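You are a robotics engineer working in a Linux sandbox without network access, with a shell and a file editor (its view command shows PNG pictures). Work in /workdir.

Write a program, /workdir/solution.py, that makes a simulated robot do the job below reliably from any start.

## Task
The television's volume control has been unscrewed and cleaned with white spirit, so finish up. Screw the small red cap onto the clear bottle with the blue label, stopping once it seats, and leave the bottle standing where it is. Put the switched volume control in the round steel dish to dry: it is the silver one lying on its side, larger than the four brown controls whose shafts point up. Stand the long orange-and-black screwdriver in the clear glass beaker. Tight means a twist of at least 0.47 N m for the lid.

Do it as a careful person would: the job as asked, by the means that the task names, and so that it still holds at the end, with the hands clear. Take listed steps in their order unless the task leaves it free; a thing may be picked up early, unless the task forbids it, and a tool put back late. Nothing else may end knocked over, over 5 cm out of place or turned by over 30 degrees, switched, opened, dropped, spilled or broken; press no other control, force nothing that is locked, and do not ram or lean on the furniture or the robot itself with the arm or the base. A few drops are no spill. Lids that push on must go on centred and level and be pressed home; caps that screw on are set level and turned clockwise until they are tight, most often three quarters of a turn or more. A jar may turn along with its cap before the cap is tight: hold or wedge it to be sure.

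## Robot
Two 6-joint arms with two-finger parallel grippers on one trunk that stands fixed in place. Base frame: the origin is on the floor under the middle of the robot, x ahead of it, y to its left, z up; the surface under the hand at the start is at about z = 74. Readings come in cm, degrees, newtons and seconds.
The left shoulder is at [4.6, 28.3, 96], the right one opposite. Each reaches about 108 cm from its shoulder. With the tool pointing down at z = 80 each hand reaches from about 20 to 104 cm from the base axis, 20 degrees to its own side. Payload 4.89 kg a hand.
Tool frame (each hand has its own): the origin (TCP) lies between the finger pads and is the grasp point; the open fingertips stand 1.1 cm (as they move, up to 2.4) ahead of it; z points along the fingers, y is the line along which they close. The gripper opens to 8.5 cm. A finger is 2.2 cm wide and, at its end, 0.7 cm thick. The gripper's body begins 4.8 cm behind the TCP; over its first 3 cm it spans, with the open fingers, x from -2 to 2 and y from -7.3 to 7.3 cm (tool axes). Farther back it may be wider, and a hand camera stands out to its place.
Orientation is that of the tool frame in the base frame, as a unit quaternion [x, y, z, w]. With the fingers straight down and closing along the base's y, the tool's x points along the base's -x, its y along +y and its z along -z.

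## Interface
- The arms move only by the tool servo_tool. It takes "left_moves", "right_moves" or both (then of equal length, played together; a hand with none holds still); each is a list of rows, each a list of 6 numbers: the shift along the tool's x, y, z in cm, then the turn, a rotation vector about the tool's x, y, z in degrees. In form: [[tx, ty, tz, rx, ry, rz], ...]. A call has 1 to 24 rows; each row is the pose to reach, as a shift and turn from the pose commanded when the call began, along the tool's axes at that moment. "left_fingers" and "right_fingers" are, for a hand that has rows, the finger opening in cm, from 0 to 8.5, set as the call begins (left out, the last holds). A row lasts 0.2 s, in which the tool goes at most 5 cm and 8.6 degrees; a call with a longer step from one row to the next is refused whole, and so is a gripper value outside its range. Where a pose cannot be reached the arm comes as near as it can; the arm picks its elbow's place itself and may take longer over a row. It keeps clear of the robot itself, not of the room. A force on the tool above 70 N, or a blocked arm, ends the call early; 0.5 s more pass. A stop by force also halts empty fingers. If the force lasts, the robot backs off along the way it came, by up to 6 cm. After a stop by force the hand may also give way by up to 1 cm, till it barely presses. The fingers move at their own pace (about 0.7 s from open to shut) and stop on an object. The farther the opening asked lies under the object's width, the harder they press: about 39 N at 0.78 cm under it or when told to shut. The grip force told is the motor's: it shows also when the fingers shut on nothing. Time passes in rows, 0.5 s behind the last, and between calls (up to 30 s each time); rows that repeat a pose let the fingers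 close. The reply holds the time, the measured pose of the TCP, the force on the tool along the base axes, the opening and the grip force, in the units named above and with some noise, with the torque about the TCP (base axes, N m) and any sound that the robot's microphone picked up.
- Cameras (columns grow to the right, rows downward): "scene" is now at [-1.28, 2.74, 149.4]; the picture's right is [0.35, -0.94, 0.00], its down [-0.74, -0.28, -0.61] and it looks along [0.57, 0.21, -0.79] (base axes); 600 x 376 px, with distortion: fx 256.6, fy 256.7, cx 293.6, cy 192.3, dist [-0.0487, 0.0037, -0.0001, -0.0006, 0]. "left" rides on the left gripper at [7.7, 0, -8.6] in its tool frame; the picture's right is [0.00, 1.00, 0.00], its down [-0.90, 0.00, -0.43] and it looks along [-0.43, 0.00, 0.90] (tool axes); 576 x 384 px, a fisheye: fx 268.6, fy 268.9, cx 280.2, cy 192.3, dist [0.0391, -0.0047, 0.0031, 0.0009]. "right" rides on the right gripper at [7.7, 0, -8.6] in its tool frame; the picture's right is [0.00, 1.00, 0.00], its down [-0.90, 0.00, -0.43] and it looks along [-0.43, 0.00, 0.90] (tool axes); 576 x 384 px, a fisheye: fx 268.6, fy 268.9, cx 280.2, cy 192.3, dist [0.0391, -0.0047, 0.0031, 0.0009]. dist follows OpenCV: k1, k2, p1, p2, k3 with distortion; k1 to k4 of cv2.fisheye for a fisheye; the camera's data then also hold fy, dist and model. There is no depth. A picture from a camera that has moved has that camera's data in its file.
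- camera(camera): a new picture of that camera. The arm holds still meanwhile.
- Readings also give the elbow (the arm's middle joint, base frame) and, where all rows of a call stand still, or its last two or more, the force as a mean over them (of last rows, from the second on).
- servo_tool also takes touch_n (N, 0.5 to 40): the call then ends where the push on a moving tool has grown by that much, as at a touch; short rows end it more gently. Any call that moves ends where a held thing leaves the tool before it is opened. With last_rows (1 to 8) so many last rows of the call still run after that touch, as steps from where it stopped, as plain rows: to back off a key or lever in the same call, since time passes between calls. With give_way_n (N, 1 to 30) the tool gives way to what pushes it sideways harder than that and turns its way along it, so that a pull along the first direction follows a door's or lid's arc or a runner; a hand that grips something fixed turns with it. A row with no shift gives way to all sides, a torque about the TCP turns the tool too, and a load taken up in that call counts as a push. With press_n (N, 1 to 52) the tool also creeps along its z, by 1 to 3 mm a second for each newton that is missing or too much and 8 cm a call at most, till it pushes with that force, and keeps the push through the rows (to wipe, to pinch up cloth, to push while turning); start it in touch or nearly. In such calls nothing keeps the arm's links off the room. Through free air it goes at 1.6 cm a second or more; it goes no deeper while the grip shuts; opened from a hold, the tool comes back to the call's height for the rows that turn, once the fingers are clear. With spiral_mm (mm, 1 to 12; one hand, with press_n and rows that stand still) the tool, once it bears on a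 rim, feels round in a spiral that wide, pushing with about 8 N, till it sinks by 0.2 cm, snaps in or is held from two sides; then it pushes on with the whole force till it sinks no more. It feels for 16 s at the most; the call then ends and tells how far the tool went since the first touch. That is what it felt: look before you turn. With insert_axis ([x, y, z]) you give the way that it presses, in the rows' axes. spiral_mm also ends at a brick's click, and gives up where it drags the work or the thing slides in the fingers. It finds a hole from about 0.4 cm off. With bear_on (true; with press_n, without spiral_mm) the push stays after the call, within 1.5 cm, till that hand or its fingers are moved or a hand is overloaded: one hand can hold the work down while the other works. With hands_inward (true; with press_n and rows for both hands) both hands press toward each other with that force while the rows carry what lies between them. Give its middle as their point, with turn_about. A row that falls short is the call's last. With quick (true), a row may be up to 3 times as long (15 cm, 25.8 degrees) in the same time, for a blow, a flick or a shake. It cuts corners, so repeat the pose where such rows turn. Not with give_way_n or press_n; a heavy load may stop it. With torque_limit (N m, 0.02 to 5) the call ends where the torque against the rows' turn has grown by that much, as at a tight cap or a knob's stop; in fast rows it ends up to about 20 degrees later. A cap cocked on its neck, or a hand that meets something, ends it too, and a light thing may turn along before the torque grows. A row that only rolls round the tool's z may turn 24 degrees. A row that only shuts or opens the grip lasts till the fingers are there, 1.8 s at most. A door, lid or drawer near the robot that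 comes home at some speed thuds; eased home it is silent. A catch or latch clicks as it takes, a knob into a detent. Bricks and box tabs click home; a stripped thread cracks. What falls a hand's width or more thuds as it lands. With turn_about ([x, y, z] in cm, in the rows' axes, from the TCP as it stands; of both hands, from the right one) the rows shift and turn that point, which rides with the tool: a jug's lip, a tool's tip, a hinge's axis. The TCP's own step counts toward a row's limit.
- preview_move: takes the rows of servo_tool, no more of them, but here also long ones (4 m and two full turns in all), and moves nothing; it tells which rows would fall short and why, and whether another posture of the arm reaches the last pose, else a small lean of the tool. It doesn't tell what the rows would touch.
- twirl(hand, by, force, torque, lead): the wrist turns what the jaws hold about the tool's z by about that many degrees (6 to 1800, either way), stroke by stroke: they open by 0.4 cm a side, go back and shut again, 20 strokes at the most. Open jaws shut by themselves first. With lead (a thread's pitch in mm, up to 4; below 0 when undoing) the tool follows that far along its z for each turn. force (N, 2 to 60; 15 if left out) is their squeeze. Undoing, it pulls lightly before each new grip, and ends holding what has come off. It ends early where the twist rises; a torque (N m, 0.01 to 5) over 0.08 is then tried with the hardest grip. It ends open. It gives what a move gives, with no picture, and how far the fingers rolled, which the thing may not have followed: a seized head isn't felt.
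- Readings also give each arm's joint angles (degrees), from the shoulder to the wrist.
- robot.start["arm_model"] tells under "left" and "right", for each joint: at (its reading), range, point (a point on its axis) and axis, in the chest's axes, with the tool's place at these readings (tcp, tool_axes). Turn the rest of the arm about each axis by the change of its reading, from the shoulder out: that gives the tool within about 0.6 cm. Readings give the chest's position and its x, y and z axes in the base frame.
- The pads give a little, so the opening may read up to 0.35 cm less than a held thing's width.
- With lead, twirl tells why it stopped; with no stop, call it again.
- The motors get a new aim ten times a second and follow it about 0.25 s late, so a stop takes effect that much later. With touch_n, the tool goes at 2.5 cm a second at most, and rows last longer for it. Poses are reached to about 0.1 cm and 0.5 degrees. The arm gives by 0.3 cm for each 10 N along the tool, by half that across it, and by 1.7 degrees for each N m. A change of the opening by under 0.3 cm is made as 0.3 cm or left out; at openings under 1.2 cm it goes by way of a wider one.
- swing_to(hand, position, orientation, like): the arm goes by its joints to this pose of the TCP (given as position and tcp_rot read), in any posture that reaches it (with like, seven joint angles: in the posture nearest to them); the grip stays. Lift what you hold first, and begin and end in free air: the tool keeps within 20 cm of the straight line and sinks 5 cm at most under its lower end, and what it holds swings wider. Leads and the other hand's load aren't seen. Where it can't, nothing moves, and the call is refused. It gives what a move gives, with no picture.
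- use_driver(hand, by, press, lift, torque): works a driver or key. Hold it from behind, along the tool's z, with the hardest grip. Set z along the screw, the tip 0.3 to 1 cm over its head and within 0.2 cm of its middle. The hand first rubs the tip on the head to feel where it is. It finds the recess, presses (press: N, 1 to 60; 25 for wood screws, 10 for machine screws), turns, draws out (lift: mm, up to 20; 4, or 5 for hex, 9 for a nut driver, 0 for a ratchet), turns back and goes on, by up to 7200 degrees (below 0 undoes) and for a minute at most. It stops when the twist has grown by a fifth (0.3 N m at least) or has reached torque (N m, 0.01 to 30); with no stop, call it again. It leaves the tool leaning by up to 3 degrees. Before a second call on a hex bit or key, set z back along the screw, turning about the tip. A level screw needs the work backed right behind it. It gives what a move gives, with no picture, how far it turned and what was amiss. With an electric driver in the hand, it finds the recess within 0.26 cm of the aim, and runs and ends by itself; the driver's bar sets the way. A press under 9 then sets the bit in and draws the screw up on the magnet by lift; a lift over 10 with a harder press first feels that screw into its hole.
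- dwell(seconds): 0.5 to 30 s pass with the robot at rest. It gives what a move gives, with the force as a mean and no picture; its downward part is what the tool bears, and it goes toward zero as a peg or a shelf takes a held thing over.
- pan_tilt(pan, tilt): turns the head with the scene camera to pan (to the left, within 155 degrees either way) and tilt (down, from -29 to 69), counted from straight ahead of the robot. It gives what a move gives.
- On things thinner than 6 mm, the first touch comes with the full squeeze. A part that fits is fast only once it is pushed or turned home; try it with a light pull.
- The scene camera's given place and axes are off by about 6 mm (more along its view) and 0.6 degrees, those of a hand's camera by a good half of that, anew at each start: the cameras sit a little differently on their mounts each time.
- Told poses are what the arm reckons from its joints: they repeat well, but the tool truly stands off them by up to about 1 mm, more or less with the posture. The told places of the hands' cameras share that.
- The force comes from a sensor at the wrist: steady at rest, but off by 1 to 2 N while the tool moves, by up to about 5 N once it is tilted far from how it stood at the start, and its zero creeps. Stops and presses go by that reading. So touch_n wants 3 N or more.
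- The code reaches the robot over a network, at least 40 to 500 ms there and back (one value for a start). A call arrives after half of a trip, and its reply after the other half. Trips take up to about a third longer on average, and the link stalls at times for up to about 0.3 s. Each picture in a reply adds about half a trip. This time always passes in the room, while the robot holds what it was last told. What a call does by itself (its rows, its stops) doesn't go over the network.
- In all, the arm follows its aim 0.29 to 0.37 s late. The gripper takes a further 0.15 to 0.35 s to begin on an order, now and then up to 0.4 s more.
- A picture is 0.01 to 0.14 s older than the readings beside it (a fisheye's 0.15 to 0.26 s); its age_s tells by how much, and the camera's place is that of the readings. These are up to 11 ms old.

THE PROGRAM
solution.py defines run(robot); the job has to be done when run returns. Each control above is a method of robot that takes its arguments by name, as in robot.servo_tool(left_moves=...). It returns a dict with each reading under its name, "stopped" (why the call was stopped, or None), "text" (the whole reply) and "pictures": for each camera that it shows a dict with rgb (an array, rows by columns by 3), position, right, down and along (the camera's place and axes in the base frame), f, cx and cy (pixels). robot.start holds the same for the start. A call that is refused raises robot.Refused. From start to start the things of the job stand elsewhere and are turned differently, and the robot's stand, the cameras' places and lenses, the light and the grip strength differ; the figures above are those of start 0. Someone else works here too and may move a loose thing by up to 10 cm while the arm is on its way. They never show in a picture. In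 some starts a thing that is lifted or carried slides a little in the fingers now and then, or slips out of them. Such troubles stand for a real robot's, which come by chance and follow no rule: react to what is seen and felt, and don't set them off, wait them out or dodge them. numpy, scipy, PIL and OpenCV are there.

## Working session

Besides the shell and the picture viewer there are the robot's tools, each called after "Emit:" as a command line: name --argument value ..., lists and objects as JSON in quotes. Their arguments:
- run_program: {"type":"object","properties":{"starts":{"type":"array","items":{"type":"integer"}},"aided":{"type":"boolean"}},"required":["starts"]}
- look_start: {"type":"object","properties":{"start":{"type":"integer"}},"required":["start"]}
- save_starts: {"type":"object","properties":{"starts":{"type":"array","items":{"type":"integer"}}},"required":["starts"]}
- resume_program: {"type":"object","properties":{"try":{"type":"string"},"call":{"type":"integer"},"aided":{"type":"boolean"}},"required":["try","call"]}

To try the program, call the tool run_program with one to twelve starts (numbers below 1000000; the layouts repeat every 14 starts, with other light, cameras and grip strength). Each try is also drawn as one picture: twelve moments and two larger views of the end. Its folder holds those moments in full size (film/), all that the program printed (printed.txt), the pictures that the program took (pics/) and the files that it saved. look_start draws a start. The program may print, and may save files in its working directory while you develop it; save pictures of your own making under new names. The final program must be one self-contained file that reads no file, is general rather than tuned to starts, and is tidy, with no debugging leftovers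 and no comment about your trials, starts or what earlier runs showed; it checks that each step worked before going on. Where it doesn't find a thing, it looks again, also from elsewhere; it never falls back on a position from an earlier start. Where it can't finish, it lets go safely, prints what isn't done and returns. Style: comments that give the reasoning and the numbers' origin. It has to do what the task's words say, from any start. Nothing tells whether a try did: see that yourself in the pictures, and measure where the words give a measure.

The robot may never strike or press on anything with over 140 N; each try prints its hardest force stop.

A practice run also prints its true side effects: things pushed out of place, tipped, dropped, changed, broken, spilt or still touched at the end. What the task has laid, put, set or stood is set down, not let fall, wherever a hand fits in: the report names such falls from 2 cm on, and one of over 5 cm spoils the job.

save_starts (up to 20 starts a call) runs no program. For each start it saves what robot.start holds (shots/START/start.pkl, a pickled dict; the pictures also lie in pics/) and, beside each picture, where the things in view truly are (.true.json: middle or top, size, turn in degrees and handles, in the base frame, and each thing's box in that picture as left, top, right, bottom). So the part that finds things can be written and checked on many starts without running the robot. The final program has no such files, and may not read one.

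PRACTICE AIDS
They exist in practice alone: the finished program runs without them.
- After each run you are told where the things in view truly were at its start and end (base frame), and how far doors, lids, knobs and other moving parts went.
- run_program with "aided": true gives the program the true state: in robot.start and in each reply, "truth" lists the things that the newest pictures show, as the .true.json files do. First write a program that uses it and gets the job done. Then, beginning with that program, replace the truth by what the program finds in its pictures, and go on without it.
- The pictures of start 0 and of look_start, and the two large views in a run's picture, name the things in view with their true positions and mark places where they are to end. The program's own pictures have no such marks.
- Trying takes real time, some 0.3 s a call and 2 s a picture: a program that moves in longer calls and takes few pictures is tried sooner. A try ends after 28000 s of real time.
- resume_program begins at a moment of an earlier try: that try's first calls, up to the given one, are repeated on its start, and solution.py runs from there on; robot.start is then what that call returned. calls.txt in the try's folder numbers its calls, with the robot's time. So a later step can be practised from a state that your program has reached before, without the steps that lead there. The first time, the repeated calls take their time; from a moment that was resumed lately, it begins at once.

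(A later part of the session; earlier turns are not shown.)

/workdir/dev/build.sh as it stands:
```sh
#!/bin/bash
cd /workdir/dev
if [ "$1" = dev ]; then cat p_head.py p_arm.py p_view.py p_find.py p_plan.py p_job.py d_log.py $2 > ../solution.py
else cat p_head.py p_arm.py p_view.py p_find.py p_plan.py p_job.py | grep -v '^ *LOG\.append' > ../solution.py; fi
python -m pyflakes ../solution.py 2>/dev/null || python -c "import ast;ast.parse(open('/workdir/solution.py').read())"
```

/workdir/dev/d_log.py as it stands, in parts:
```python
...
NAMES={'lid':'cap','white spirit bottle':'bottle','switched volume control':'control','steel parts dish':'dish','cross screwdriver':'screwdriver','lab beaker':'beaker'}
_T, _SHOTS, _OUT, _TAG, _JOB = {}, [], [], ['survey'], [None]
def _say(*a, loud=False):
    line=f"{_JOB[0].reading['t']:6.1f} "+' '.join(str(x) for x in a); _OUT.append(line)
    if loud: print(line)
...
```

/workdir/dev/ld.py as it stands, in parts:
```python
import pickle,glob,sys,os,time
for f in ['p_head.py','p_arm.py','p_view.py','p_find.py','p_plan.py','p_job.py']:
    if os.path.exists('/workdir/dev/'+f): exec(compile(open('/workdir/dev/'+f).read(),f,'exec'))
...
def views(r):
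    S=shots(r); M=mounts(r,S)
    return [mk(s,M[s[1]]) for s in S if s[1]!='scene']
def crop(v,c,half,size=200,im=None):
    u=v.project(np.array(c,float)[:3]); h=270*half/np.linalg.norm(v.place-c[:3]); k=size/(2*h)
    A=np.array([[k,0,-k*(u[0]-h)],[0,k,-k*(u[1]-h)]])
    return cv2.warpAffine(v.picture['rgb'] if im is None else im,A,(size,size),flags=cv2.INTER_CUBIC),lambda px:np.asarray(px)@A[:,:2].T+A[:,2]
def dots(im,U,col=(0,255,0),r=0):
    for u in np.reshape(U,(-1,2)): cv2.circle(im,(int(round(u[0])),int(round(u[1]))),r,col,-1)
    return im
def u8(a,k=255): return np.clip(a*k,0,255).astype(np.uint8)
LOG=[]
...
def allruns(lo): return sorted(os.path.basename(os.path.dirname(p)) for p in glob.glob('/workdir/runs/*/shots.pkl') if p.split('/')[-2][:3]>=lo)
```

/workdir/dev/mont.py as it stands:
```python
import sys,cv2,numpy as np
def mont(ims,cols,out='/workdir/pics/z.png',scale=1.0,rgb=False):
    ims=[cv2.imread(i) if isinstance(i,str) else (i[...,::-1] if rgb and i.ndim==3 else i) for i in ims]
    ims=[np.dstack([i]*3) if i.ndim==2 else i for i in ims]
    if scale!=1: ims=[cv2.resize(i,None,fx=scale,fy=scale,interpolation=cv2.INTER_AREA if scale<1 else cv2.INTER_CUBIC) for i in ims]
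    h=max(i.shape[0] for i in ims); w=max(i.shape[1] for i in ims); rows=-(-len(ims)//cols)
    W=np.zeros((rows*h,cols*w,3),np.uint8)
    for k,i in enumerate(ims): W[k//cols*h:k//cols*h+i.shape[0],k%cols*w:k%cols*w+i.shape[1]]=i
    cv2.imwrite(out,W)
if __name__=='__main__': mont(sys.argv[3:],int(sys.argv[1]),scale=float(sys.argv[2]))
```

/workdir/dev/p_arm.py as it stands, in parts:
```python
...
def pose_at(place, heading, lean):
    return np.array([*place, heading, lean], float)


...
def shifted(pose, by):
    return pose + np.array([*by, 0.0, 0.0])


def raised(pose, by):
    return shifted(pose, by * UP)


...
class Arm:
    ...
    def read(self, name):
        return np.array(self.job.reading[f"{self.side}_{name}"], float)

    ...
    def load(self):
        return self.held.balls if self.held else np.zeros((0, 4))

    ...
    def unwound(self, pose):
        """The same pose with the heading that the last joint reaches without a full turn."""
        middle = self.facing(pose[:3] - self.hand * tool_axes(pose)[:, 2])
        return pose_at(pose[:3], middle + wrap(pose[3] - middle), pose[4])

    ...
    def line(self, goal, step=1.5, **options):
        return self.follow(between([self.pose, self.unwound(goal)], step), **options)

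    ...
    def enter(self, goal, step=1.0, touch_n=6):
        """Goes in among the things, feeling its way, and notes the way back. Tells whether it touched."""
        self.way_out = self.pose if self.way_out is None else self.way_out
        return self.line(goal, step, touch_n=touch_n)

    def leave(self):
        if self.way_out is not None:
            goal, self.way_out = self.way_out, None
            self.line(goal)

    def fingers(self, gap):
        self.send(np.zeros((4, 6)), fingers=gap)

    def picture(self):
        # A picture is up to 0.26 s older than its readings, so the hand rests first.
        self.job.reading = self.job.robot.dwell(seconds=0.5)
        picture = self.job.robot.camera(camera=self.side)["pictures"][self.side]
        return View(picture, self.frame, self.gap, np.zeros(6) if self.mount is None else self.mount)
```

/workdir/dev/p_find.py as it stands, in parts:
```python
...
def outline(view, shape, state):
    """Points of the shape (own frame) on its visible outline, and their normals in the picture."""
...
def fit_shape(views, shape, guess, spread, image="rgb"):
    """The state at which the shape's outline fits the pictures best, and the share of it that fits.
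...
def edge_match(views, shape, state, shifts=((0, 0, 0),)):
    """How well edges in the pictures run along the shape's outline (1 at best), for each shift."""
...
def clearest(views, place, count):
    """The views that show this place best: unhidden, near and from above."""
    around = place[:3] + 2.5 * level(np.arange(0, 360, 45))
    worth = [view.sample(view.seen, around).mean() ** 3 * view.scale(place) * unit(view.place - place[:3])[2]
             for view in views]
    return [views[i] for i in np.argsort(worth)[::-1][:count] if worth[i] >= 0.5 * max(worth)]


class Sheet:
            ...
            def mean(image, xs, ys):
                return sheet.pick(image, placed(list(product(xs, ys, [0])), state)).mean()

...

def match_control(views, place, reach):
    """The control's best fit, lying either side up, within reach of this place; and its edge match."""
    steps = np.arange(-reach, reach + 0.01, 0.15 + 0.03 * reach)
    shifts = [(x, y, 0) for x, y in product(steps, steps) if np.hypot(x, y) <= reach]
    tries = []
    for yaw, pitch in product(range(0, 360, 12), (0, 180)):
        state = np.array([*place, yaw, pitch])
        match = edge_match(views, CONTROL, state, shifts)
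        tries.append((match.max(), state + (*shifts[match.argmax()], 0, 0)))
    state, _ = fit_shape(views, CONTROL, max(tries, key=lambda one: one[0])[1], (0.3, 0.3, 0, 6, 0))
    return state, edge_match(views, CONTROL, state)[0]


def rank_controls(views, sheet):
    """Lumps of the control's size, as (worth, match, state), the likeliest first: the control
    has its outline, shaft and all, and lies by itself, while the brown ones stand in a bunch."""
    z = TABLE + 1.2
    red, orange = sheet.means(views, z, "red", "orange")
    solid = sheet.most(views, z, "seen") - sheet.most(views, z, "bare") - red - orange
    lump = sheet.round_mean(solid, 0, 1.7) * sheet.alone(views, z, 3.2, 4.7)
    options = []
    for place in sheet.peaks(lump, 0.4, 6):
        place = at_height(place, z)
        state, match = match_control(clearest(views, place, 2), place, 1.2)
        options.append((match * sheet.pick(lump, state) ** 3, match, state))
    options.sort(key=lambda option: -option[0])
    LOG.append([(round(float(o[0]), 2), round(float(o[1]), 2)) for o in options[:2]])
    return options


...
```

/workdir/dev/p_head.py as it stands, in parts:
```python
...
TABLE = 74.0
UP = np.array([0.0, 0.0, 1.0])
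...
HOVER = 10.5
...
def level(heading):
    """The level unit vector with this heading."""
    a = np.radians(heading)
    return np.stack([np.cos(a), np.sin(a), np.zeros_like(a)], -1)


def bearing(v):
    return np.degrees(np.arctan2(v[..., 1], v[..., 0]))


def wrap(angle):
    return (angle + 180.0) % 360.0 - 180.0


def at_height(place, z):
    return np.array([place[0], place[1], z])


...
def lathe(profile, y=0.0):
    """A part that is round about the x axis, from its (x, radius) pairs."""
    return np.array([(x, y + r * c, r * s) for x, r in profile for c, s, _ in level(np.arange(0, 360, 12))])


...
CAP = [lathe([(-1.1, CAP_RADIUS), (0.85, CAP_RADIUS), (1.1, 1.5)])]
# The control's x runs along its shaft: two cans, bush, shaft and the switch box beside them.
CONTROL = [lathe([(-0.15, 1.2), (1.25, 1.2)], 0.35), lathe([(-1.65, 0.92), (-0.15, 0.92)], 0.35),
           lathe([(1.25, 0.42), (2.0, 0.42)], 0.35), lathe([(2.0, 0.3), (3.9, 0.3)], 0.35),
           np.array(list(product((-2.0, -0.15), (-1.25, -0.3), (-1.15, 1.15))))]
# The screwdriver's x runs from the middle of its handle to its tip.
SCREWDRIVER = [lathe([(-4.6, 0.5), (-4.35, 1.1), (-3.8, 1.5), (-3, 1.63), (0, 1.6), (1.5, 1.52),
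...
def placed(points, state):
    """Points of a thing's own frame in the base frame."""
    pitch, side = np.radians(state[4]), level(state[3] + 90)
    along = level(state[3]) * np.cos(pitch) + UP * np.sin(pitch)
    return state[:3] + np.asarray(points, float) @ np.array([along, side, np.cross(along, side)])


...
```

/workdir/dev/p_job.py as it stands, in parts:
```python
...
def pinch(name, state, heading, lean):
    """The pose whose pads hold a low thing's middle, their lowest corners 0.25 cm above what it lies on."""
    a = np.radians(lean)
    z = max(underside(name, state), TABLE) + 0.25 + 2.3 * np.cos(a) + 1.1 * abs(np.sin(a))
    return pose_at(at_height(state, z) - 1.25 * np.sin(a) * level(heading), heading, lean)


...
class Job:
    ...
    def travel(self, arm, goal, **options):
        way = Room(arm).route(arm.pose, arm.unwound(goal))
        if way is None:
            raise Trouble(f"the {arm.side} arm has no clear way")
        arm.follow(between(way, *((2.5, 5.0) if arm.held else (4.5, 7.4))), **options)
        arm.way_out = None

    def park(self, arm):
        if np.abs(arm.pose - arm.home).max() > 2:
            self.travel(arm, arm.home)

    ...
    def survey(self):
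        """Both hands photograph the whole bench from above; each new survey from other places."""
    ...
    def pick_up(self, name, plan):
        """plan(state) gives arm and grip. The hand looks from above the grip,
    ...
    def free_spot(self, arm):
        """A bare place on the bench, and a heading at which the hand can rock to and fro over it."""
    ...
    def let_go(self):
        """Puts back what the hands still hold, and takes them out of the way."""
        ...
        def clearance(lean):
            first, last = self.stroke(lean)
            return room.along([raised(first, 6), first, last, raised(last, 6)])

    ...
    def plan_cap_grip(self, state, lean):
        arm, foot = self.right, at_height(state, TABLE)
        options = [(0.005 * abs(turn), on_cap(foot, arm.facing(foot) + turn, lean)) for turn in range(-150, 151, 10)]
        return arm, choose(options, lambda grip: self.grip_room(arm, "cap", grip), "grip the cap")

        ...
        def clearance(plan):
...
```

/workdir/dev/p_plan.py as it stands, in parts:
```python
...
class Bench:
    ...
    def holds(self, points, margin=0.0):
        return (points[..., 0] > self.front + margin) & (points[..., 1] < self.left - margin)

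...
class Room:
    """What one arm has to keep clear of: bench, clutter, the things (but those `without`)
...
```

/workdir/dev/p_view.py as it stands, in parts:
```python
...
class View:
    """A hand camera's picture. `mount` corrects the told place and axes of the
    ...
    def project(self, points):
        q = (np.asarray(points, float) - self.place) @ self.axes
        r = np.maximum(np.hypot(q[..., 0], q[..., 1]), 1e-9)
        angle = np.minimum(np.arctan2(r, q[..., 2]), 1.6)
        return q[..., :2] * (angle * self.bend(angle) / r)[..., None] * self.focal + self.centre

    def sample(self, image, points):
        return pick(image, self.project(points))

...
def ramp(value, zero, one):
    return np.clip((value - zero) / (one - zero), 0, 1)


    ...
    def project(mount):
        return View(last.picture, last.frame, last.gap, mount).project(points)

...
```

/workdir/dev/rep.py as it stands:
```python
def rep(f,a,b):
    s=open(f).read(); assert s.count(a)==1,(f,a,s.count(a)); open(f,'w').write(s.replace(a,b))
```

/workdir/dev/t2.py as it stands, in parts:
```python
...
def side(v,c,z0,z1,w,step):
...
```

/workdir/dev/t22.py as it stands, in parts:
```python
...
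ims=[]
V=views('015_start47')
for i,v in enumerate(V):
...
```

```bash
cd /workdir/dev; cat > x_drop.py <<'E'

NAMES['volume shaft']='shaft'
def _run(robot):
    job=Job(robot); job.survey(); job.park(job.left)
    a=job.pick_up('cap',lambda s:job.plan_cap_grip(s,25)); a.held.source=shifted(a.held.source,(-12,-32,0)); job.let_go()
    arm=job.pick_up('control',job.plan_control_grip); arm.held=None
    rng=np.random.default_rng(1); spot=np.array([65.,4,TABLE])
    def pickpose(f,n=200):
        for _ in range(n):
            p=f()
            if Room(arm,gap=8.5).clearance(arm.unwound(p))[0]>0.5: return p
        return p
    for i in range(14):
        sg=-np.sign(arm.pose[4]) or 1
        pose=pickpose(lambda:pose_at(spot+rng.uniform(5,7.5)*UP,rng.uniform(-100,60),sg*rng.uniform(35,60))); d0=pose[4]-arm.pose[4]; job.travel(arm,pose)
        arm.fingers(8.5); robot.dwell(seconds=1); arm.line(raised(pose,8))
        _TAG.append('look control'); job.travel(arm,pose_at(spot+24*UP+(4,0,0),0,-10)); arm.picture()
        t=_T['control']; c=np.array(t['centre']); s=_T.get('shaft'); d=np.array(s['centre'])-c if s else level(t['yaw'])
        _say('DROP',round(d0),c,t['yaw'],t['tilt'],np.round(d,1),loud=True)
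        if not job.bench.holds(c,0): break
        st=np.array([*c[:2],75.2,bearing(d),0])
        job.travel(arm,pickpose(lambda:raised(pinch('control',st,rng.uniform(-100,60),rng.choice([-20,0,20])),HOVER)),fingers=6.5); arm.picture(); _TAG.pop()
        end=(i%3!=2 and d[2]<1.5)
        if end: st[:2]+=0.9*level(st[3])[:2]
        g=pickpose(lambda:at_z(pinch('control',st,st[3]+rng.choice([0,180])+90*end,rng.uniform(-45,45))))
        job.travel(arm,raised(g,HOVER),fingers=8.5); arm.enter(g); arm.fingers(0); _say('gap',arm.gap,end,loud=True)
        arm.leave()
def at_z(g): g[2]=76.8; return g
E
./build.sh dev x_drop.py
```

```text
(no output)
```

Emit:
run_program --starts '[47]' --aided true

```text
start 47: the program ran to its end; ended at 239 s after 103 calls; force stops 0; side effects: none; picture: runs/018_start47/film.png
truly, at the start (base frame, cm): white spirit bottle middle [95.2, -1.9, 86.1], turned 151.0 degrees; switched volume control middle [84.8, -0.8, 75.2], turned 95.0 degrees; steel parts dish middle [58.6, 28.0, 76.1], turned -179.0 degrees; cross screwdriver middle [57.0, -14.8, 75.5], turned 47.0 degrees; lab beaker middle [72.0, -34.4, 78.7], turned 26.0 degrees; lid middle [70.0, 5.0, 75.1], turned -90.0 degrees
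truly, at the end (base frame, cm): white spirit bottle middle [95.2, -1.9, 86.1], turned 151.0 degrees; switched volume control middle [69.8, 0.3, 75.2], turned 3.0 degrees; steel parts dish middle [58.6, 28.0, 76.1], turned -179.0 degrees; cross screwdriver middle [57.0, -14.8, 75.5], turned 47.0 degrees; lab beaker middle [72.0, -34.4, 78.7], turned 26.0 degrees; volume shaft middle [72.7, 1.0, 75.2], turned to 0.3 degrees (shut 0.0, open 300.0); orange-white-red resistor middle [85.7, 12.7, 74.2], turned -62.0 degrees; brown-black-brown resistor middle [86.6, 13.3, 74.2], turned -60.0 degrees; brown-red-red resistor middle [87.5, 13.5, 74.2], turned -60.0 degrees; red-red-brown resistor middle [88.4, 13.8, 74.2], turned -62.0 degrees; small electrolytic capacitor middle [90.8, 12.6, 74.3], turned -55.0 degrees; small snap bushing middle [85.1, 20.7, 74.3], turned -90.0 degrees; small electrolytic capacitor middle [91.6, 13.6, 74.3], turned -56.0 degrees; small snap bushing middle [86.6, 19.7, 74.3], turned -90.0 degrees; turret board middle [83.0, -22.5, 74.9], turned -96.0 degrees; large snap bushing middle [86.6, 22.3, 74.3], turned -90.0 degrees
truly, parts that move: soldering station switch turns from 0 (shut) to 24 (open) degrees: -0 at the start, -0 to -0 on the way, -0 at the end; meter range dial turns from 0 (shut) to 180 (open) degrees: 0 at the start, 0 to 0 on the way, 0 at the end; temperature dial turns from 0 (shut) to 270 (open) degrees: 0 at the start, 0 to 0 on the way, 0 at the end; volume shaft turns from 0 (shut) to 300 (open) degrees: 0 at the start, 0 to 0.7 on the way, 0.3 at the end; black tuning shaft turns from 0 (shut) to 270 (open) degrees: -0 at the start, -0 to -0 on the way, -0 at the end; nylon tuning sleeve turns from 0 (shut) to 300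 (open) degrees: -0 at the start, -0 to -0 on the way, -0 at the end; 50K control shaft turns from 0 (shut) to 280 (open) degrees: 0 at the start, 0 to 0 on the way, 0 at the end; channel shaft turns from 0 (shut) to 330 (open) degrees: 0 at the start, 0 to 0 on the way, 0 at the end
 133.0 DROP -59 [63.3 -0.8 75.2] -93.0 0 [ 0.4 -2.9  0. ]
 148.6 gap 0.0 True
 165.1 DROP 56 [57.  -1.9 75.2] 32.0 0 [2.1 2.  0. ]
 181.0 gap 6.12 True
 196.8 DROP -46 [64.8  2.9 75.2] 102.0 0 [-1.2  2.7  0. ]
 213.7 gap 3.65 False
 234.4 DROP 62 [69.8  0.3 75.2] 3.0 0 [2.9 0.7 0. ]
Traceback (most recent call last):
  File "solution.py", line 1612, in run
    try: _run(robot)
         ~~~~^^^^^^^
  File "solution.py", line 1642, in _run
    job.travel(arm,raised(g,HOVER),fingers=8.5); arm.enter(g); arm.fingers(0); _say('gap',arm.gap,end,loud=True)
    ~~~~~~~~~~^^^^^^^^^^^^^^^^^^^^^^^^^^^^^^^^^
  File "solution.py", line 1012, in travel
    raise Trouble(f"the {arm.side} arm has no clear way")
<run_path>.Trouble: the left arm has no clear way

 238.8 end cpu 21 pics 19
```

```bash
cd /workdir/dev; cat > x_drop.py <<'E'

NAMES['volume shaft']='shaft'
def _run(robot):
    job=Job(robot); job.survey(); job.park(job.left)
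    a=job.pick_up('cap',lambda s:job.plan_cap_grip(s,25)); a.held.source=shifted(a.held.source,(-12,-32,0)); job.let_go()
    arm=job.pick_up('control',job.plan_control_grip); place,h=job.free_spot(arm); place=np.array([66.,6,TABLE]); h=-20
    rng=np.random.default_rng(1)
    def look():
        _TAG.append('look control'); job.travel(arm,pose_at(place+24*UP+(4,0,0),0,-10)); arm.picture()
        t=_T['control']; c=np.array(t['centre']); s=_T.get('shaft'); d=np.array(s['centre'])-c if s else level(t['yaw'])
        _say('DROP',c,t['yaw'],t['tilt'],np.round(d,1),loud=True)
        st=np.array([*c[:2],75.2,bearing(d),0])
        for k in range(2): job.travel(arm,raised(pinch('control',st,rng.uniform(-100,60),rng.choice([-20,0,20])),HOVER+1),fingers=6.5); arm.picture()
        _TAG.pop(); return st
    def grip(st,heading,lean,ahead):
        g=pose_at(at_height(placed([ahead,0,0],st),76.7)-np.sign(lean)*0.9*level(heading),heading,lean)
        job.travel(arm,raised(g,HOVER),fingers=8.5); arm.enter(g); arm.fingers(0); _say('gap',arm.gap,loud=True); arm.leave()
    def put(heading,lean):
        g=pose_at(at_height(place,77.5),heading,lean); job.travel(arm,raised(g,HOVER)); arm.enter(raised(g,1.5)); arm.enter(raised(g,-2),0.25,3); arm.fingers(8.5); arm.leave()
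    arm.held=None; put(h+90,0 if abs(arm.pose[4])<25 else arm.pose[4]); st=look()
    for lean in (45,45,45,45,-45,-45):
        hh=min([st[3]+90,st[3]-90],key=lambda x:abs(wrap(x-h)))
        grip(st,hh,lean,0.9); put(h,-lean); st=look()
E
./build.sh dev x_drop.py
```

```text
(no output)
```

Emit:
run_program --starts '[47]' --aided true

```text
start 47: the program ran to its end; ended at 356 s after 154 calls; force stops 0; side effects: switch pot tipped; picture: runs/019_start47/film.png
truly, at the start (base frame, cm): white spirit bottle middle [95.2, -1.9, 86.1], turned 151.0 degrees; switched volume control middle [84.8, -0.8, 75.2], turned 95.0 degrees; steel parts dish middle [58.6, 28.0, 76.1], turned -179.0 degrees; cross screwdriver middle [57.0, -14.8, 75.5], turned 47.0 degrees; lab beaker middle [72.0, -34.4, 78.7], turned 26.0 degrees; lid middle [70.0, 5.0, 75.1], turned -90.0 degrees
truly, at the end (base frame, cm): white spirit bottle middle [95.2, -1.9, 86.1], turned 151.0 degrees; switched volume control middle [70.8, 4.8, 75.1], turned -109.0 degrees; steel parts dish middle [58.6, 28.0, 76.1], turned -179.0 degrees; cross screwdriver middle [57.0, -14.8, 75.5], turned 47.0 degrees; lab beaker middle [72.0, -34.4, 78.7], turned 26.0 degrees; volume shaft middle [69.4, 2.3, 75.4], turned to 0.7 degrees (shut 0.0, open 300.0); orange-white-red resistor middle [85.7, 12.7, 74.2], turned -62.0 degrees; brown-black-brown resistor middle [86.6, 13.3, 74.2], turned -60.0 degrees; brown-red-red resistor middle [87.5, 13.5, 74.2], turned -60.0 degrees; red-red-brown resistor middle [88.4, 13.8, 74.2], turned -62.0 degrees; small snap bushing middle [85.1, 20.7, 74.3], turned -90.0 degrees; small snap bushing middle [86.6, 19.7, 74.3], turned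 -90.0 degrees; large snap bushing middle [86.6, 22.3, 74.3], turned -90.0 degrees; large snap bushing middle [88.6, 20.6, 74.3], turned -90.0 degrees; large snap bushing middle [89.9, 21.9, 74.5], turned -90.0 degrees; large snap bushing middle [88.1, 23.6, 74.2], turned -90.0 degrees
truly, parts that move: soldering station switch turns from 0 (shut) to 24 (open) degrees: -0 at the start, -0 to -0 on the way, -0 at the end; meter range dial turns from 0 (shut) to 180 (open) degrees: 0 at the start, 0 to 0 on the way, 0 at the end; temperature dial turns from 0 (shut) to 270 (open) degrees: 0 at the start, 0 to 0 on the way, 0 at the end; volume shaft turns from 0 (shut) to 300 (open) degrees: 0 at the start, 0 to 1.2 on the way, 0.7 at the end; black tuning shaft turns from 0 (shut) to 270 (open) degrees: -0 at the start, -0 to -0 on the way, -0 at the end; nylon tuning sleeve turns from 0 (shut) to 300 (open) degrees: -0 at the start, -0 to -0 on the way, -0 at the end; 50K control shaft turns from 0 (shut) to 280 (open) degrees: 0 at the start, 0 to 0 on the way, 0 at the end; channel shaft turns from 0 (shut) to 330 (open) degrees: 0 at the start, 0 to 0 on the way, 0 at the end
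 140.2 DROP [65.3  6.2 75.2] -126.0 0 [-1.3 -2.7  0. ]
 158.7 gap 6.07
 180.7 DROP [64.9  7.  75.8] -110.0 90 [-1.  -2.7 -0.6]
 201.5 gap 5.83
 224.2 DROP [66.   7.  75.1] -112.0 164 [-1.6 -2.5  0.3]
 242.4 gap 6.12
 264.0 DROP [62.3  7.6 75.1] -78.0 164 [ 0.  -2.9  0.3]
 284.5 gap 6.17
 306.1 DROP [62.6  6.9 75.1] -80.0 164 [ 0.  -2.9  0.3]
 325.2 gap 5.95
 347.4 DROP [70.8  4.8 75.1] -109.0 164 [-1.4 -2.5  0.3]
Traceback (most recent call last):
  File "solution.py", line 1612, in run
    try: _run(robot)
         ~~~~^^^^^^^
  File "solution.py", line 1639, in _run
    grip(st,hh,lean,0.9); put(h,-lean); st=look()
    ~~~~^^^^^^^^^^^^^^^^
  File "solution.py", line 1633, in grip
    job.travel(arm,raised(g,HOVER),fingers=8.5); arm.enter(g); arm.fingers(0); _say('gap',arm.gap,loud=True); arm.leave()
    ~~~~~~~~~~^^^^^^^^^^^^^^^^^^^^^^^^^^^^^^^^^
  File "solution.py", line 1012, in travel
    raise Trouble(f"the {arm.side} arm has no clear way")
<run_path>.Trouble: the left arm has no clear way

 355.3 end cpu 24 pics 29
```

```bash
cd /workdir/dev
cat > t23.py <<'E'
from ld import *
def variant(ax,a): return [Rotation.from_euler(ax,a,degrees=True).apply(p) for p in CONTROL]
ims=[]
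def show(v,shape,st):
    im,f=crop(v,st,4.5,300); p,n=outline(v,shape,st); dots(im,f(v.project(placed(p,st))),r=1); ims.append(im)
V=views('019_start47')
for i,v in enumerate(V):
    if v.tag.startswith('look'):
        t=v.T['control']; c=np.array(t['centre']); d=np.array(v.T['shaft']['centre'])-c
        if t['tilt']==90:
            st=np.array([*c,bearing(d),-12]); sh=variant('x',90); st,s=fit_shape([v],sh,st,(.3,.3,0,6,0)); show(v,sh,st); print(i,'lugs',st,c,s,edge_match([v],sh,st))
        elif t['tilt']==164 and len(ims)<11:
            out=[]
            for r in (-15,0,15):
                st=np.array([*c,bearing(d)+187,174]); sh=variant('x',r); st,s=fit_shape([v],sh,st,(.3,.3,0,6,0)); out.append((round(s,2),edge_match([v],sh,st).round(2),(st[:2]-c[:2]).round(2)))
                if r==-15: show(v,sh,st)
            print(i,out)
V=views('015_start47')
for i in range(10,17):
    v=V[i]; t=v.T['control']; c=np.array(t['centre']); out=[]
    for a in (14,19,24):
        sh=variant('z',a); best=max([fit_shape([v],sh,[*c,y,90],(.3,.3,0,10,0)) for y in range(0,360,20)],key=lambda f:edge_match([v],sh,f[0])[0]); st=best[0]
        out.append((round(best[1],2),edge_match([v],sh,st).round(2),(st[:2]-c[:2]).round(2),round(st[3])))
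        if a==19: show(v,sh,st)
    print(i,t['yaw'],out)
mont(ims,6,rgb=True,scale=0.85)
E
python t23.py | sed 's/array//g'
```

```text
14 lugs [  64.95    7.23   75.8  -107.02  -12.  ] [64.9  7.  75.8] 0.3770491803278688 [0.56]
15 lugs [  65.04    7.36   75.8  -108.36  -12.  ] [64.9  7.  75.8] 0.3953488372093023 [0.6]
16 lugs [  64.92    7.03   75.8  -115.51  -12.  ] [64.9  7.  75.8] 0.4935064935064935 [0.38]
17 [(0.64, ([0.55]), ([-0.06,  0.09])), (0.65, ([0.47]), ([0.04, 0.06])), (0.63, ([0.43]), ([0.05, 0.07]))]
18 [(0.57, ([0.61]), ([-0.04,  0.15])), (0.54, ([0.48]), ([0.03, 0.14])), (0.52, ([0.38]), ([0.03, 0.12]))]
19 [(0.64, ([0.64]), ([-0.14,  0.16])), (0.66, ([0.61]), ([-0.09,  0.13])), (0.38, ([0.43]), ([0. , 0.1]))]
20 [(0.59, ([0.56]), ([-0.11, -0.02])), (0.58, ([0.46]), ([-0.02,  0.03])), (0.55, ([0.48]), ([-0.05, -0.02]))]
21 [(0.56, ([0.53]), ([-0.24,  0.08])), (0.51, ([0.48]), ([-0.22,  0.15])), (0.53, ([0.49]), ([-0.31,  0.07]))]
22 [(0.68, ([0.52]), ([-0.18,  0.07])), (0.59, ([0.51]), ([-0.14,  0.04])), (0.68, ([0.5]), ([-0.05,  0.05]))]
23 [(0.56, ([0.52]), ([0.  , 0.02])), (0.59, ([0.45]), ([0.06, 0.05])), (0.54, ([0.47]), ([ 0.01, -0.02]))]
24 [(0.56, ([0.62]), ([-0.11,  0.05])), (0.56, ([0.54]), ([-0.04,  0.03])), (0.34, ([0.34]), ([0.12, 0.1 ]))]
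10 -114.0 [(0.74, ([0.58]), ([-0.06, -0.02]), 155), (0.48, ([0.42]), ([ 0.02, -0.03]), 164), (0.59, ([0.38]), ([-0.22,  0.01]), 188)]
11 -114.0 [(0.81, ([0.48]), ([-0.01, -0.03]), 156), (0.6, ([0.38]), ([ 0.11, -0.12]), 145), (0.45, ([0.34]), ([-0.2 ,  0.14]), 24)]
12 -114.0 [(0.58, ([0.4]), ([-0.07, -0.11]), 346), (0.46, ([0.39]), ([-0.07, -0.12]), 347), (0.38, ([0.29]), ([ 0.04, -0.  ]), 158)]
13 -26.0 [(0.78, ([0.73]), ([ 0.11, -0.03]), 245), (0.75, ([0.71]), ([ 0.15, -0.02]), 244), (0.77, ([0.67]), ([ 0.16, -0.02]), 244)]
14 -26.0 [(0.76, ([0.77]), ([ 0.16, -0.06]), 248), (0.61, ([0.68]), ([ 0.23, -0.06]), 246), (0.57, ([0.62]), ([ 0.27, -0.06]), 245)]
15 -26.0 [(0.78, ([0.59]), ([ 0.24, -0.  ]), 246), (0.63, ([0.5]), ([ 0.26, -0.  ]), 246), (0.49, ([0.42]), ([ 0.37, -0.03]), 248)]
16 -19.0 [(0.81, ([0.76]), ([ 0.13, -0.02]), 251), (0.62, ([0.64]), ([ 0.16, -0.03]), 250), (0.59, ([0.5]), ([-0.24,  0.13]), 249)]
```

View /workdir/pics/z.png

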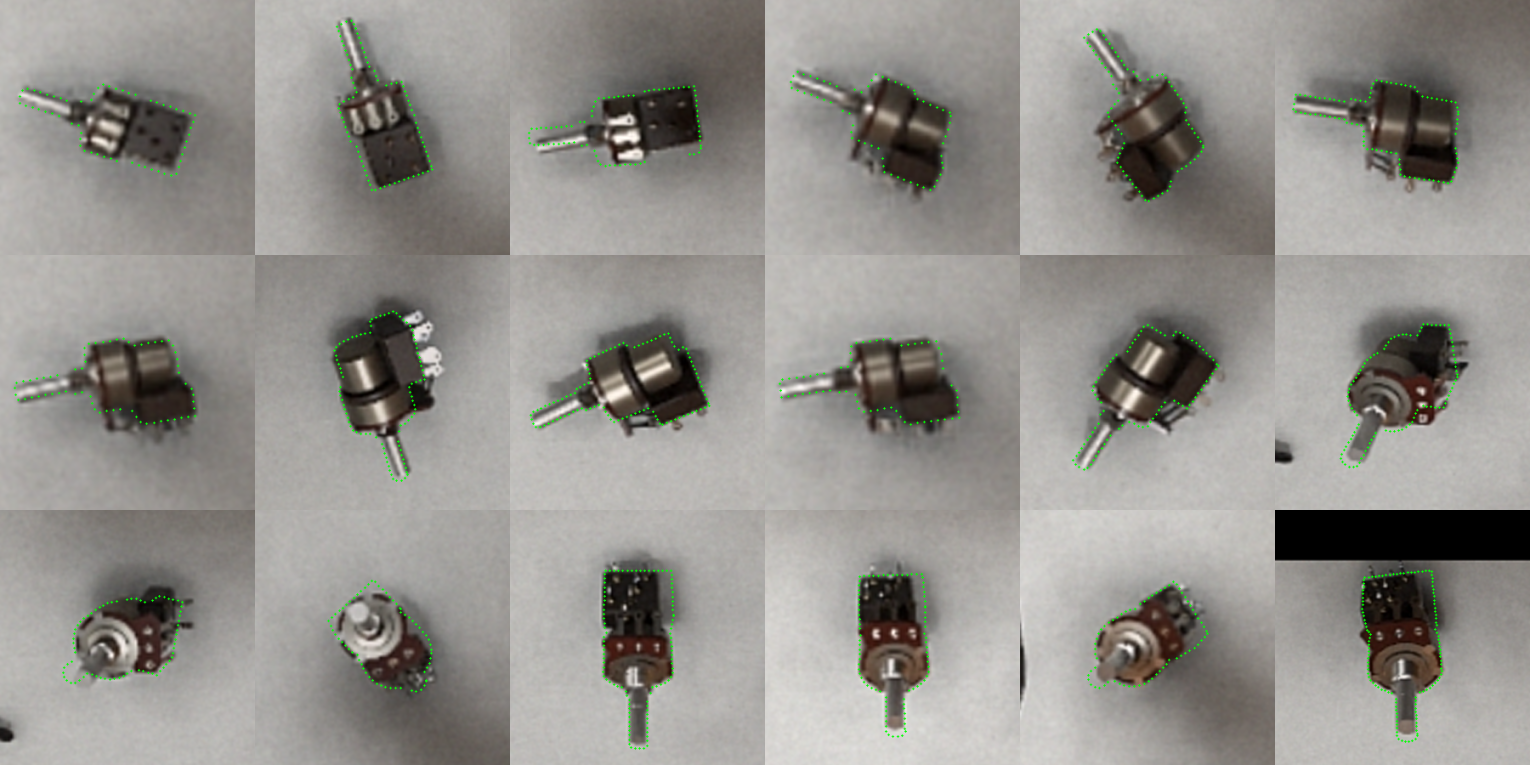

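```bash
cd /workdir/dev; cat > t24.py <<'E'
from ld import *
# collect close pictures of the control with its true attitude
D=[]
for r in allruns('010'):
    for i,v in enumerate(views(r)):
        if 'control' not in v.T or not ('control' in v.tag) or v.tag=='dry_control': continue
        t=v.T['control']; c=np.array(t['centre'])
        if c[2]>76.2 or np.linalg.norm(v.place-c)>32 or v.sample(v.seen,c[None])[0]<0.9: continue
        kind={0:0,164:1}.get(t['tilt'],2 if c[2]>75.85 else 3)
        yaw={0:t['yaw'],1:t['yaw']+180,2:t['yaw']-90,3:t['yaw']}[kind]
        D.append((r,i,kind,yaw,c,v.picture,v.frame,v.gap,None,v.place,v.axes))
pickle.dump(D,open('/tmp/ctl.pkl','wb')); print(np.bincount([d[2] for d in D]))
E
python t24.py; cat > t25.py <<'E'
from ld import *
D=pickle.load(open('/tmp/ctl.pkl','rb')); rng=np.random.default_rng(0)
def mkv(d): v=View(d[5],d[6],d[7]); v.place,v.axes=d[9],d[10]; return v
D=[d for d in D if d[2]>0 or rng.random()<0.5]; V=[mkv(d) for d in D]
P=dict(bx0=-2.0,bx1=-0.15,by0=-1.25,by1=-0.3,bz0=-1.15,bz1=0.8,kx0=0.9,kx1=1.15,ky=-1.3,kz0=-0.9,kz1=0.9,r1=1.2,r2=0.92,c0=-1.65,c1=-0.15,c2=1.25,tip=3.9,roll=-15,fp=174,lean=13,sr=0.3)
def shape(P,kind):
    S=[lathe([(P['c1'],P['r1']),(P['c2'],P['r1'])],.35),lathe([(P['c0'],P['r2']),(P['c1'],P['r2'])],.35),lathe([(P['c2'],.42),(2,.42)],.35),lathe([(2,P['sr']),(P['tip'],P['sr'])],.35),
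       np.array(list(product((P['bx0'],P['bx1']),(P['by0'],P['by1']),(P['bz0'],P['bz1'])))),np.array(list(product((P['kx0'],P['kx1']),(P['ky'],0),(P['kz0'],P['kz1']))))]
    R=Rotation.from_rotvec([(0,0,0),(P['roll'],0,0),(0,0,P['lean']),(-90,0,0)][kind],degrees=True); return [R.apply(p) for p in S]
def st0(d): return np.array([*d[4][:2],TABLE+[1.2,1.15,1.9,1.55][d[2]],d[3],[0,174,90,0][d[2]]],float)
sh=[(x,y,0) for x in np.arange(-.6,.61,.1) for y in np.arange(-.6,.61,.1)]
def refit(P):
    out=[]
    for d,v in zip(D,V):
        s=st0(d); S=shape(P,d[2]); m=edge_match([v],S,s,sh); s[:3]+=sh[m.argmax()]; out.append(fit_shape([v],S,s,(.2,.2,0,3,0))[0])
    return out
def score(P,ST):
    S=[shape(P,k) for k in range(4)]; m=np.array([edge_match([v],S[d[2]],s)[0] for d,v,s in zip(D,V,ST)]); k=np.array([d[2] for d in D]); return np.array([m[k==j].mean() for j in range(4)])
w=np.array([3,2,1,.5])
for it in range(3):
    ST=refit(P); best=score(P,ST); print(best)
    for k in P:
        if k=='fp': continue
        for sg in (1,-1):
            while True:
                Q=dict(P); Q[k]=round(P[k]+sg*(2 if k in('roll','lean') else .05),2); s=score(Q,ST)
                if s@w>best@w+0.002: P,best=Q,s
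                else: break
    print(P,best)
E
time python t25.py
```

```text
[47 10  7  2]
[0.58 0.58 0.68 0.65]
{'bx0': -2.0, 'bx1': -0.1, 'by0': -1.2, 'by1': -0.3, 'bz0': -1.15, 'bz1': 0.75, 'kx0': 0.85, 'kx1': 1.15, 'ky': -1.3, 'kz0': -0.9, 'kz1': 0.9, 'r1': 1.2, 'r2': 0.97, 'c0': -1.55, 'c1': -0.15, 'c2': 1.2, 'tip': 3.85, 'roll': -15, 'fp': 174, 'lean': 13, 'sr': 0.3} [0.59 0.6  0.68 0.65]
[0.59 0.61 0.69 0.65]
{'bx0': -2.0, 'bx1': -0.1, 'by0': -1.2, 'by1': -0.3, 'bz0': -1.15, 'bz1': 0.75, 'kx0': 0.85, 'kx1': 1.15, 'ky': -1.3, 'kz0': -0.9, 'kz1': 0.9, 'r1': 1.2, 'r2': 0.97, 'c0': -1.55, 'c1': -0.15, 'c2': 1.2, 'tip': 3.85, 'roll': -15, 'fp': 174, 'lean': 13, 'sr': 0.35} [0.58 0.63 0.68 0.68]
[0.58 0.63 0.68 0.69]
{'bx0': -2.0, 'bx1': -0.1, 'by0': -1.2, 'by1': -0.3, 'bz0': -1.15, 'bz1': 0.75, 'kx0': 0.85, 'kx1': 1.15, 'ky': -1.3, 'kz0': -0.9, 'kz1': 0.9, 'r1': 1.2, 'r2': 1.02, 'c0': -1.5, 'c1': -0.15, 'c2': 1.2, 'tip': 3.85, 'roll': -19, 'fp': 174, 'lean': 13, 'sr': 0.35} [0.58 0.64 0.68 0.69]
real	0m37.720s
user	0m36.936s
sys	0m0.650s
```

```bash
cd /workdir/dev; python - <<'E'
from rep import rep
rep('p_head.py','''# The control's x runs along its shaft: two cans, bush, shaft and the switch box beside them.
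CONTROL = [lathe([(-0.15, 1.2), (1.25, 1.2)], 0.35), lathe([(-1.65, 0.92), (-0.15, 0.92)], 0.35),
           lathe([(1.25, 0.42), (2.0, 0.42)], 0.35), lathe([(2.0, 0.3), (3.9, 0.3)], 0.35),
           np.array(list(product((-2.0, -0.15), (-1.25, -0.3), (-1.15, 1.15))))]
''','''# The control's x runs along its shaft: two cans, bush and shaft, and beside them switch box and lug board.
CONTROL = [lathe([(-0.15, 1.2), (1.2, 1.2)], 0.35), lathe([(-1.55, 1.0), (-0.15, 1.0)], 0.35),
           lathe([(1.2, 0.42), (2.0, 0.42)], 0.35), lathe([(2.0, 0.32), (3.85, 0.32)], 0.35),
           np.array(list(product((-2.0, -0.1), (-1.2, -0.3), (-1.15, 0.75)))),
           np.array(list(product((0.85, 1.15), (-1.3, 0), (-0.9, 0.9))))]
# It can rest on its flat side, upside down, on its back or on its round side. For each: the
# pitch, the height of its middle, and how it is tipped besides (a rotation vector, own frame).
CONTROL_RESTS = [(0, 1.2, (0, 0, 0)), (174, 1.15, (-16, 0, 0)), (90, 1.9, (0, 0, 13)), (0, 1.55, (-90, 0, 0))]
''')
s=open('p_find.py').read()
a=s.index('def match_control'); b=s.index('def rank_controls')
s=s[:a]+'''def match_control(views, place, reach):
    """The control's best fit, in any of its rests, within reach of this place on a floor; and its edge match."""
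    steps = np.arange(-reach, reach + 0.01, 0.15 + 0.03 * reach)
    shifts = np.array([(x, y, 0, 0, 0) for x, y in product(steps, steps) if np.hypot(x, y) <= reach])
    fits = []
    for pitch, height, tipped in CONTROL_RESTS:
        shape = [Rotation.from_rotvec(tipped, degrees=True).apply(part) for part in CONTROL]
        states = np.array([(*place + height * UP, yaw, pitch) for yaw in range(0, 360, 12)])
        matches = np.array([edge_match(views, shape, state, shifts[:, :3]) for state in states])
        state, _ = fit_shape(views, shape, states[matches.max(1).argmax()] + shifts[matches.max(0).argmax()],
                             (0.3, 0.3, 0, 6, 0))
        fits.append((state, edge_match(views, shape, state)[0]))
    LOG.append(np.round([f[1] for f in fits], 2))
    return max(fits, key=lambda fit: fit[1])


'''+s[b:]
s=s.replace('''        place = at_height(place, z)
        state, match = match_control(clearest(views, place, 2), place, 1.2)''','''        place = at_height(place, TABLE)
        state, match = match_control(clearest(views, place, 2), place, 1.2)''')
open('p_find.py','w').write(s)
E
cat > t26.py <<'E'
from ld import *
D=pickle.load(open('/tmp/ctl.pkl','rb')); rng=np.random.default_rng(0)
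def mkv(d): v=View(d[5],d[6],d[7]); v.place,v.axes=d[9],d[10]; return v
t0=time.time(); M=[]
for d in D:
    v=mkv(d); LOG.clear(); st,m=match_control([v],at_height(d[4]+rng.normal(0,.4,3),TABLE),1.2); s=LOG[0]; k=d[2]
    mg=s[k]-np.delete(s,k).max(); M.append(mg)
    if mg<0.1 or k>1: print(d[0],d[1],k,s,round(mg,2),'dist',round(np.linalg.norm(v.place-d[4])),round(wrap(st[3]-d[3])))
print(np.percentile(M,[0,10,50]),(time.time()-t0)/len(D))
E
python t26.py
```

```text
010_start17 10 0 [0.66 0.36 0.3  0.56] 0.1 dist 22 1
010_start20 10 0 [0.34 0.26 0.28 0.24] 0.06 dist 22 1
010_start23 10 0 [0.55 0.18 0.47 0.3 ] 0.08 dist 22 1
010_start24 10 0 [0.52 0.24 0.3  0.46] 0.06 dist 22 2
010_start26 10 0 [0.56 0.29 0.51 0.34] 0.05 dist 22 0
014_start48 8 0 [0.34 0.38 0.27 0.24] -0.04 dist 23 83
014_start48 24 1 [0.3  0.45 0.37 0.3 ] 0.08 dist 21 -7
014_start49 8 0 [0.52 0.22 0.46 0.43] 0.06 dist 23 1
015_start47 10 2 [0.27 0.49 0.68 0.42] 0.19 dist 20 -2
015_start47 11 2 [0.22 0.23 0.65 0.29] 0.36 dist 22 -1
015_start47 12 2 [0.22 0.15 0.25 0.25] 0.0 dist 24 -50
015_start47 13 2 [0.39 0.37 0.86 0.33] 0.47 dist 21 1
015_start47 14 2 [0.46 0.38 0.86 0.62] 0.24 dist 23 2
015_start47 15 2 [0.17 0.22 0.67 0.19] 0.45 dist 24 2
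015_start47 16 2 [0.45 0.36 0.73 0.44] 0.28 dist 17 2
018_start47 12 0 [0.45 0.22 0.38 0.32] 0.07 dist 24 1
018_start47 16 0 [0.4  0.22 0.15 0.31] 0.09 dist 21 7
019_start47 15 3 [0.36 0.36 0.41 0.68] 0.27 dist 24 2
019_start47 16 3 [0.25 0.33 0.26 0.62] 0.29 dist 24 0
019_start47 24 1 [0.34 0.64 0.58 0.46] 0.06 dist 23 -2
019_start47 27 1 [0.4  0.52 0.42 0.47] 0.05 dist 22 -2
[-0.04  0.06  0.19] 1.4214304396600435
```

```bash
cd /workdir/dev; cat > t27.py <<'E'
from ld import *
D=pickle.load(open('/tmp/ctl.pkl','rb'))
def mkv(d): v=View(d[5],d[6],d[7]); v.place,v.axes=d[9],d[10]; return v
want=[('010_start20',10),('010_start24',10),('010_start26',10),('014_start48',8),('014_start48',24),('015_start47',12),('018_start47',12),('018_start47',16),('019_start47',27)]
ims=[]
for d in D:
    if d[:2] in want:
        v=mkv(d); ims.append(crop(v,d[4],5,250)[0]); dark=ramp(v.light/cv2.GaussianBlur(cv2.dilate(v.light,np.ones((41,41))),(0,0),10),0.65,0.45); ims.append(np.dstack([crop(v,d[4],5,250,u8(dark))[0]]*3))
mont(ims,6,rgb=True)
E
python t27.py
```

```text
(no output)
```

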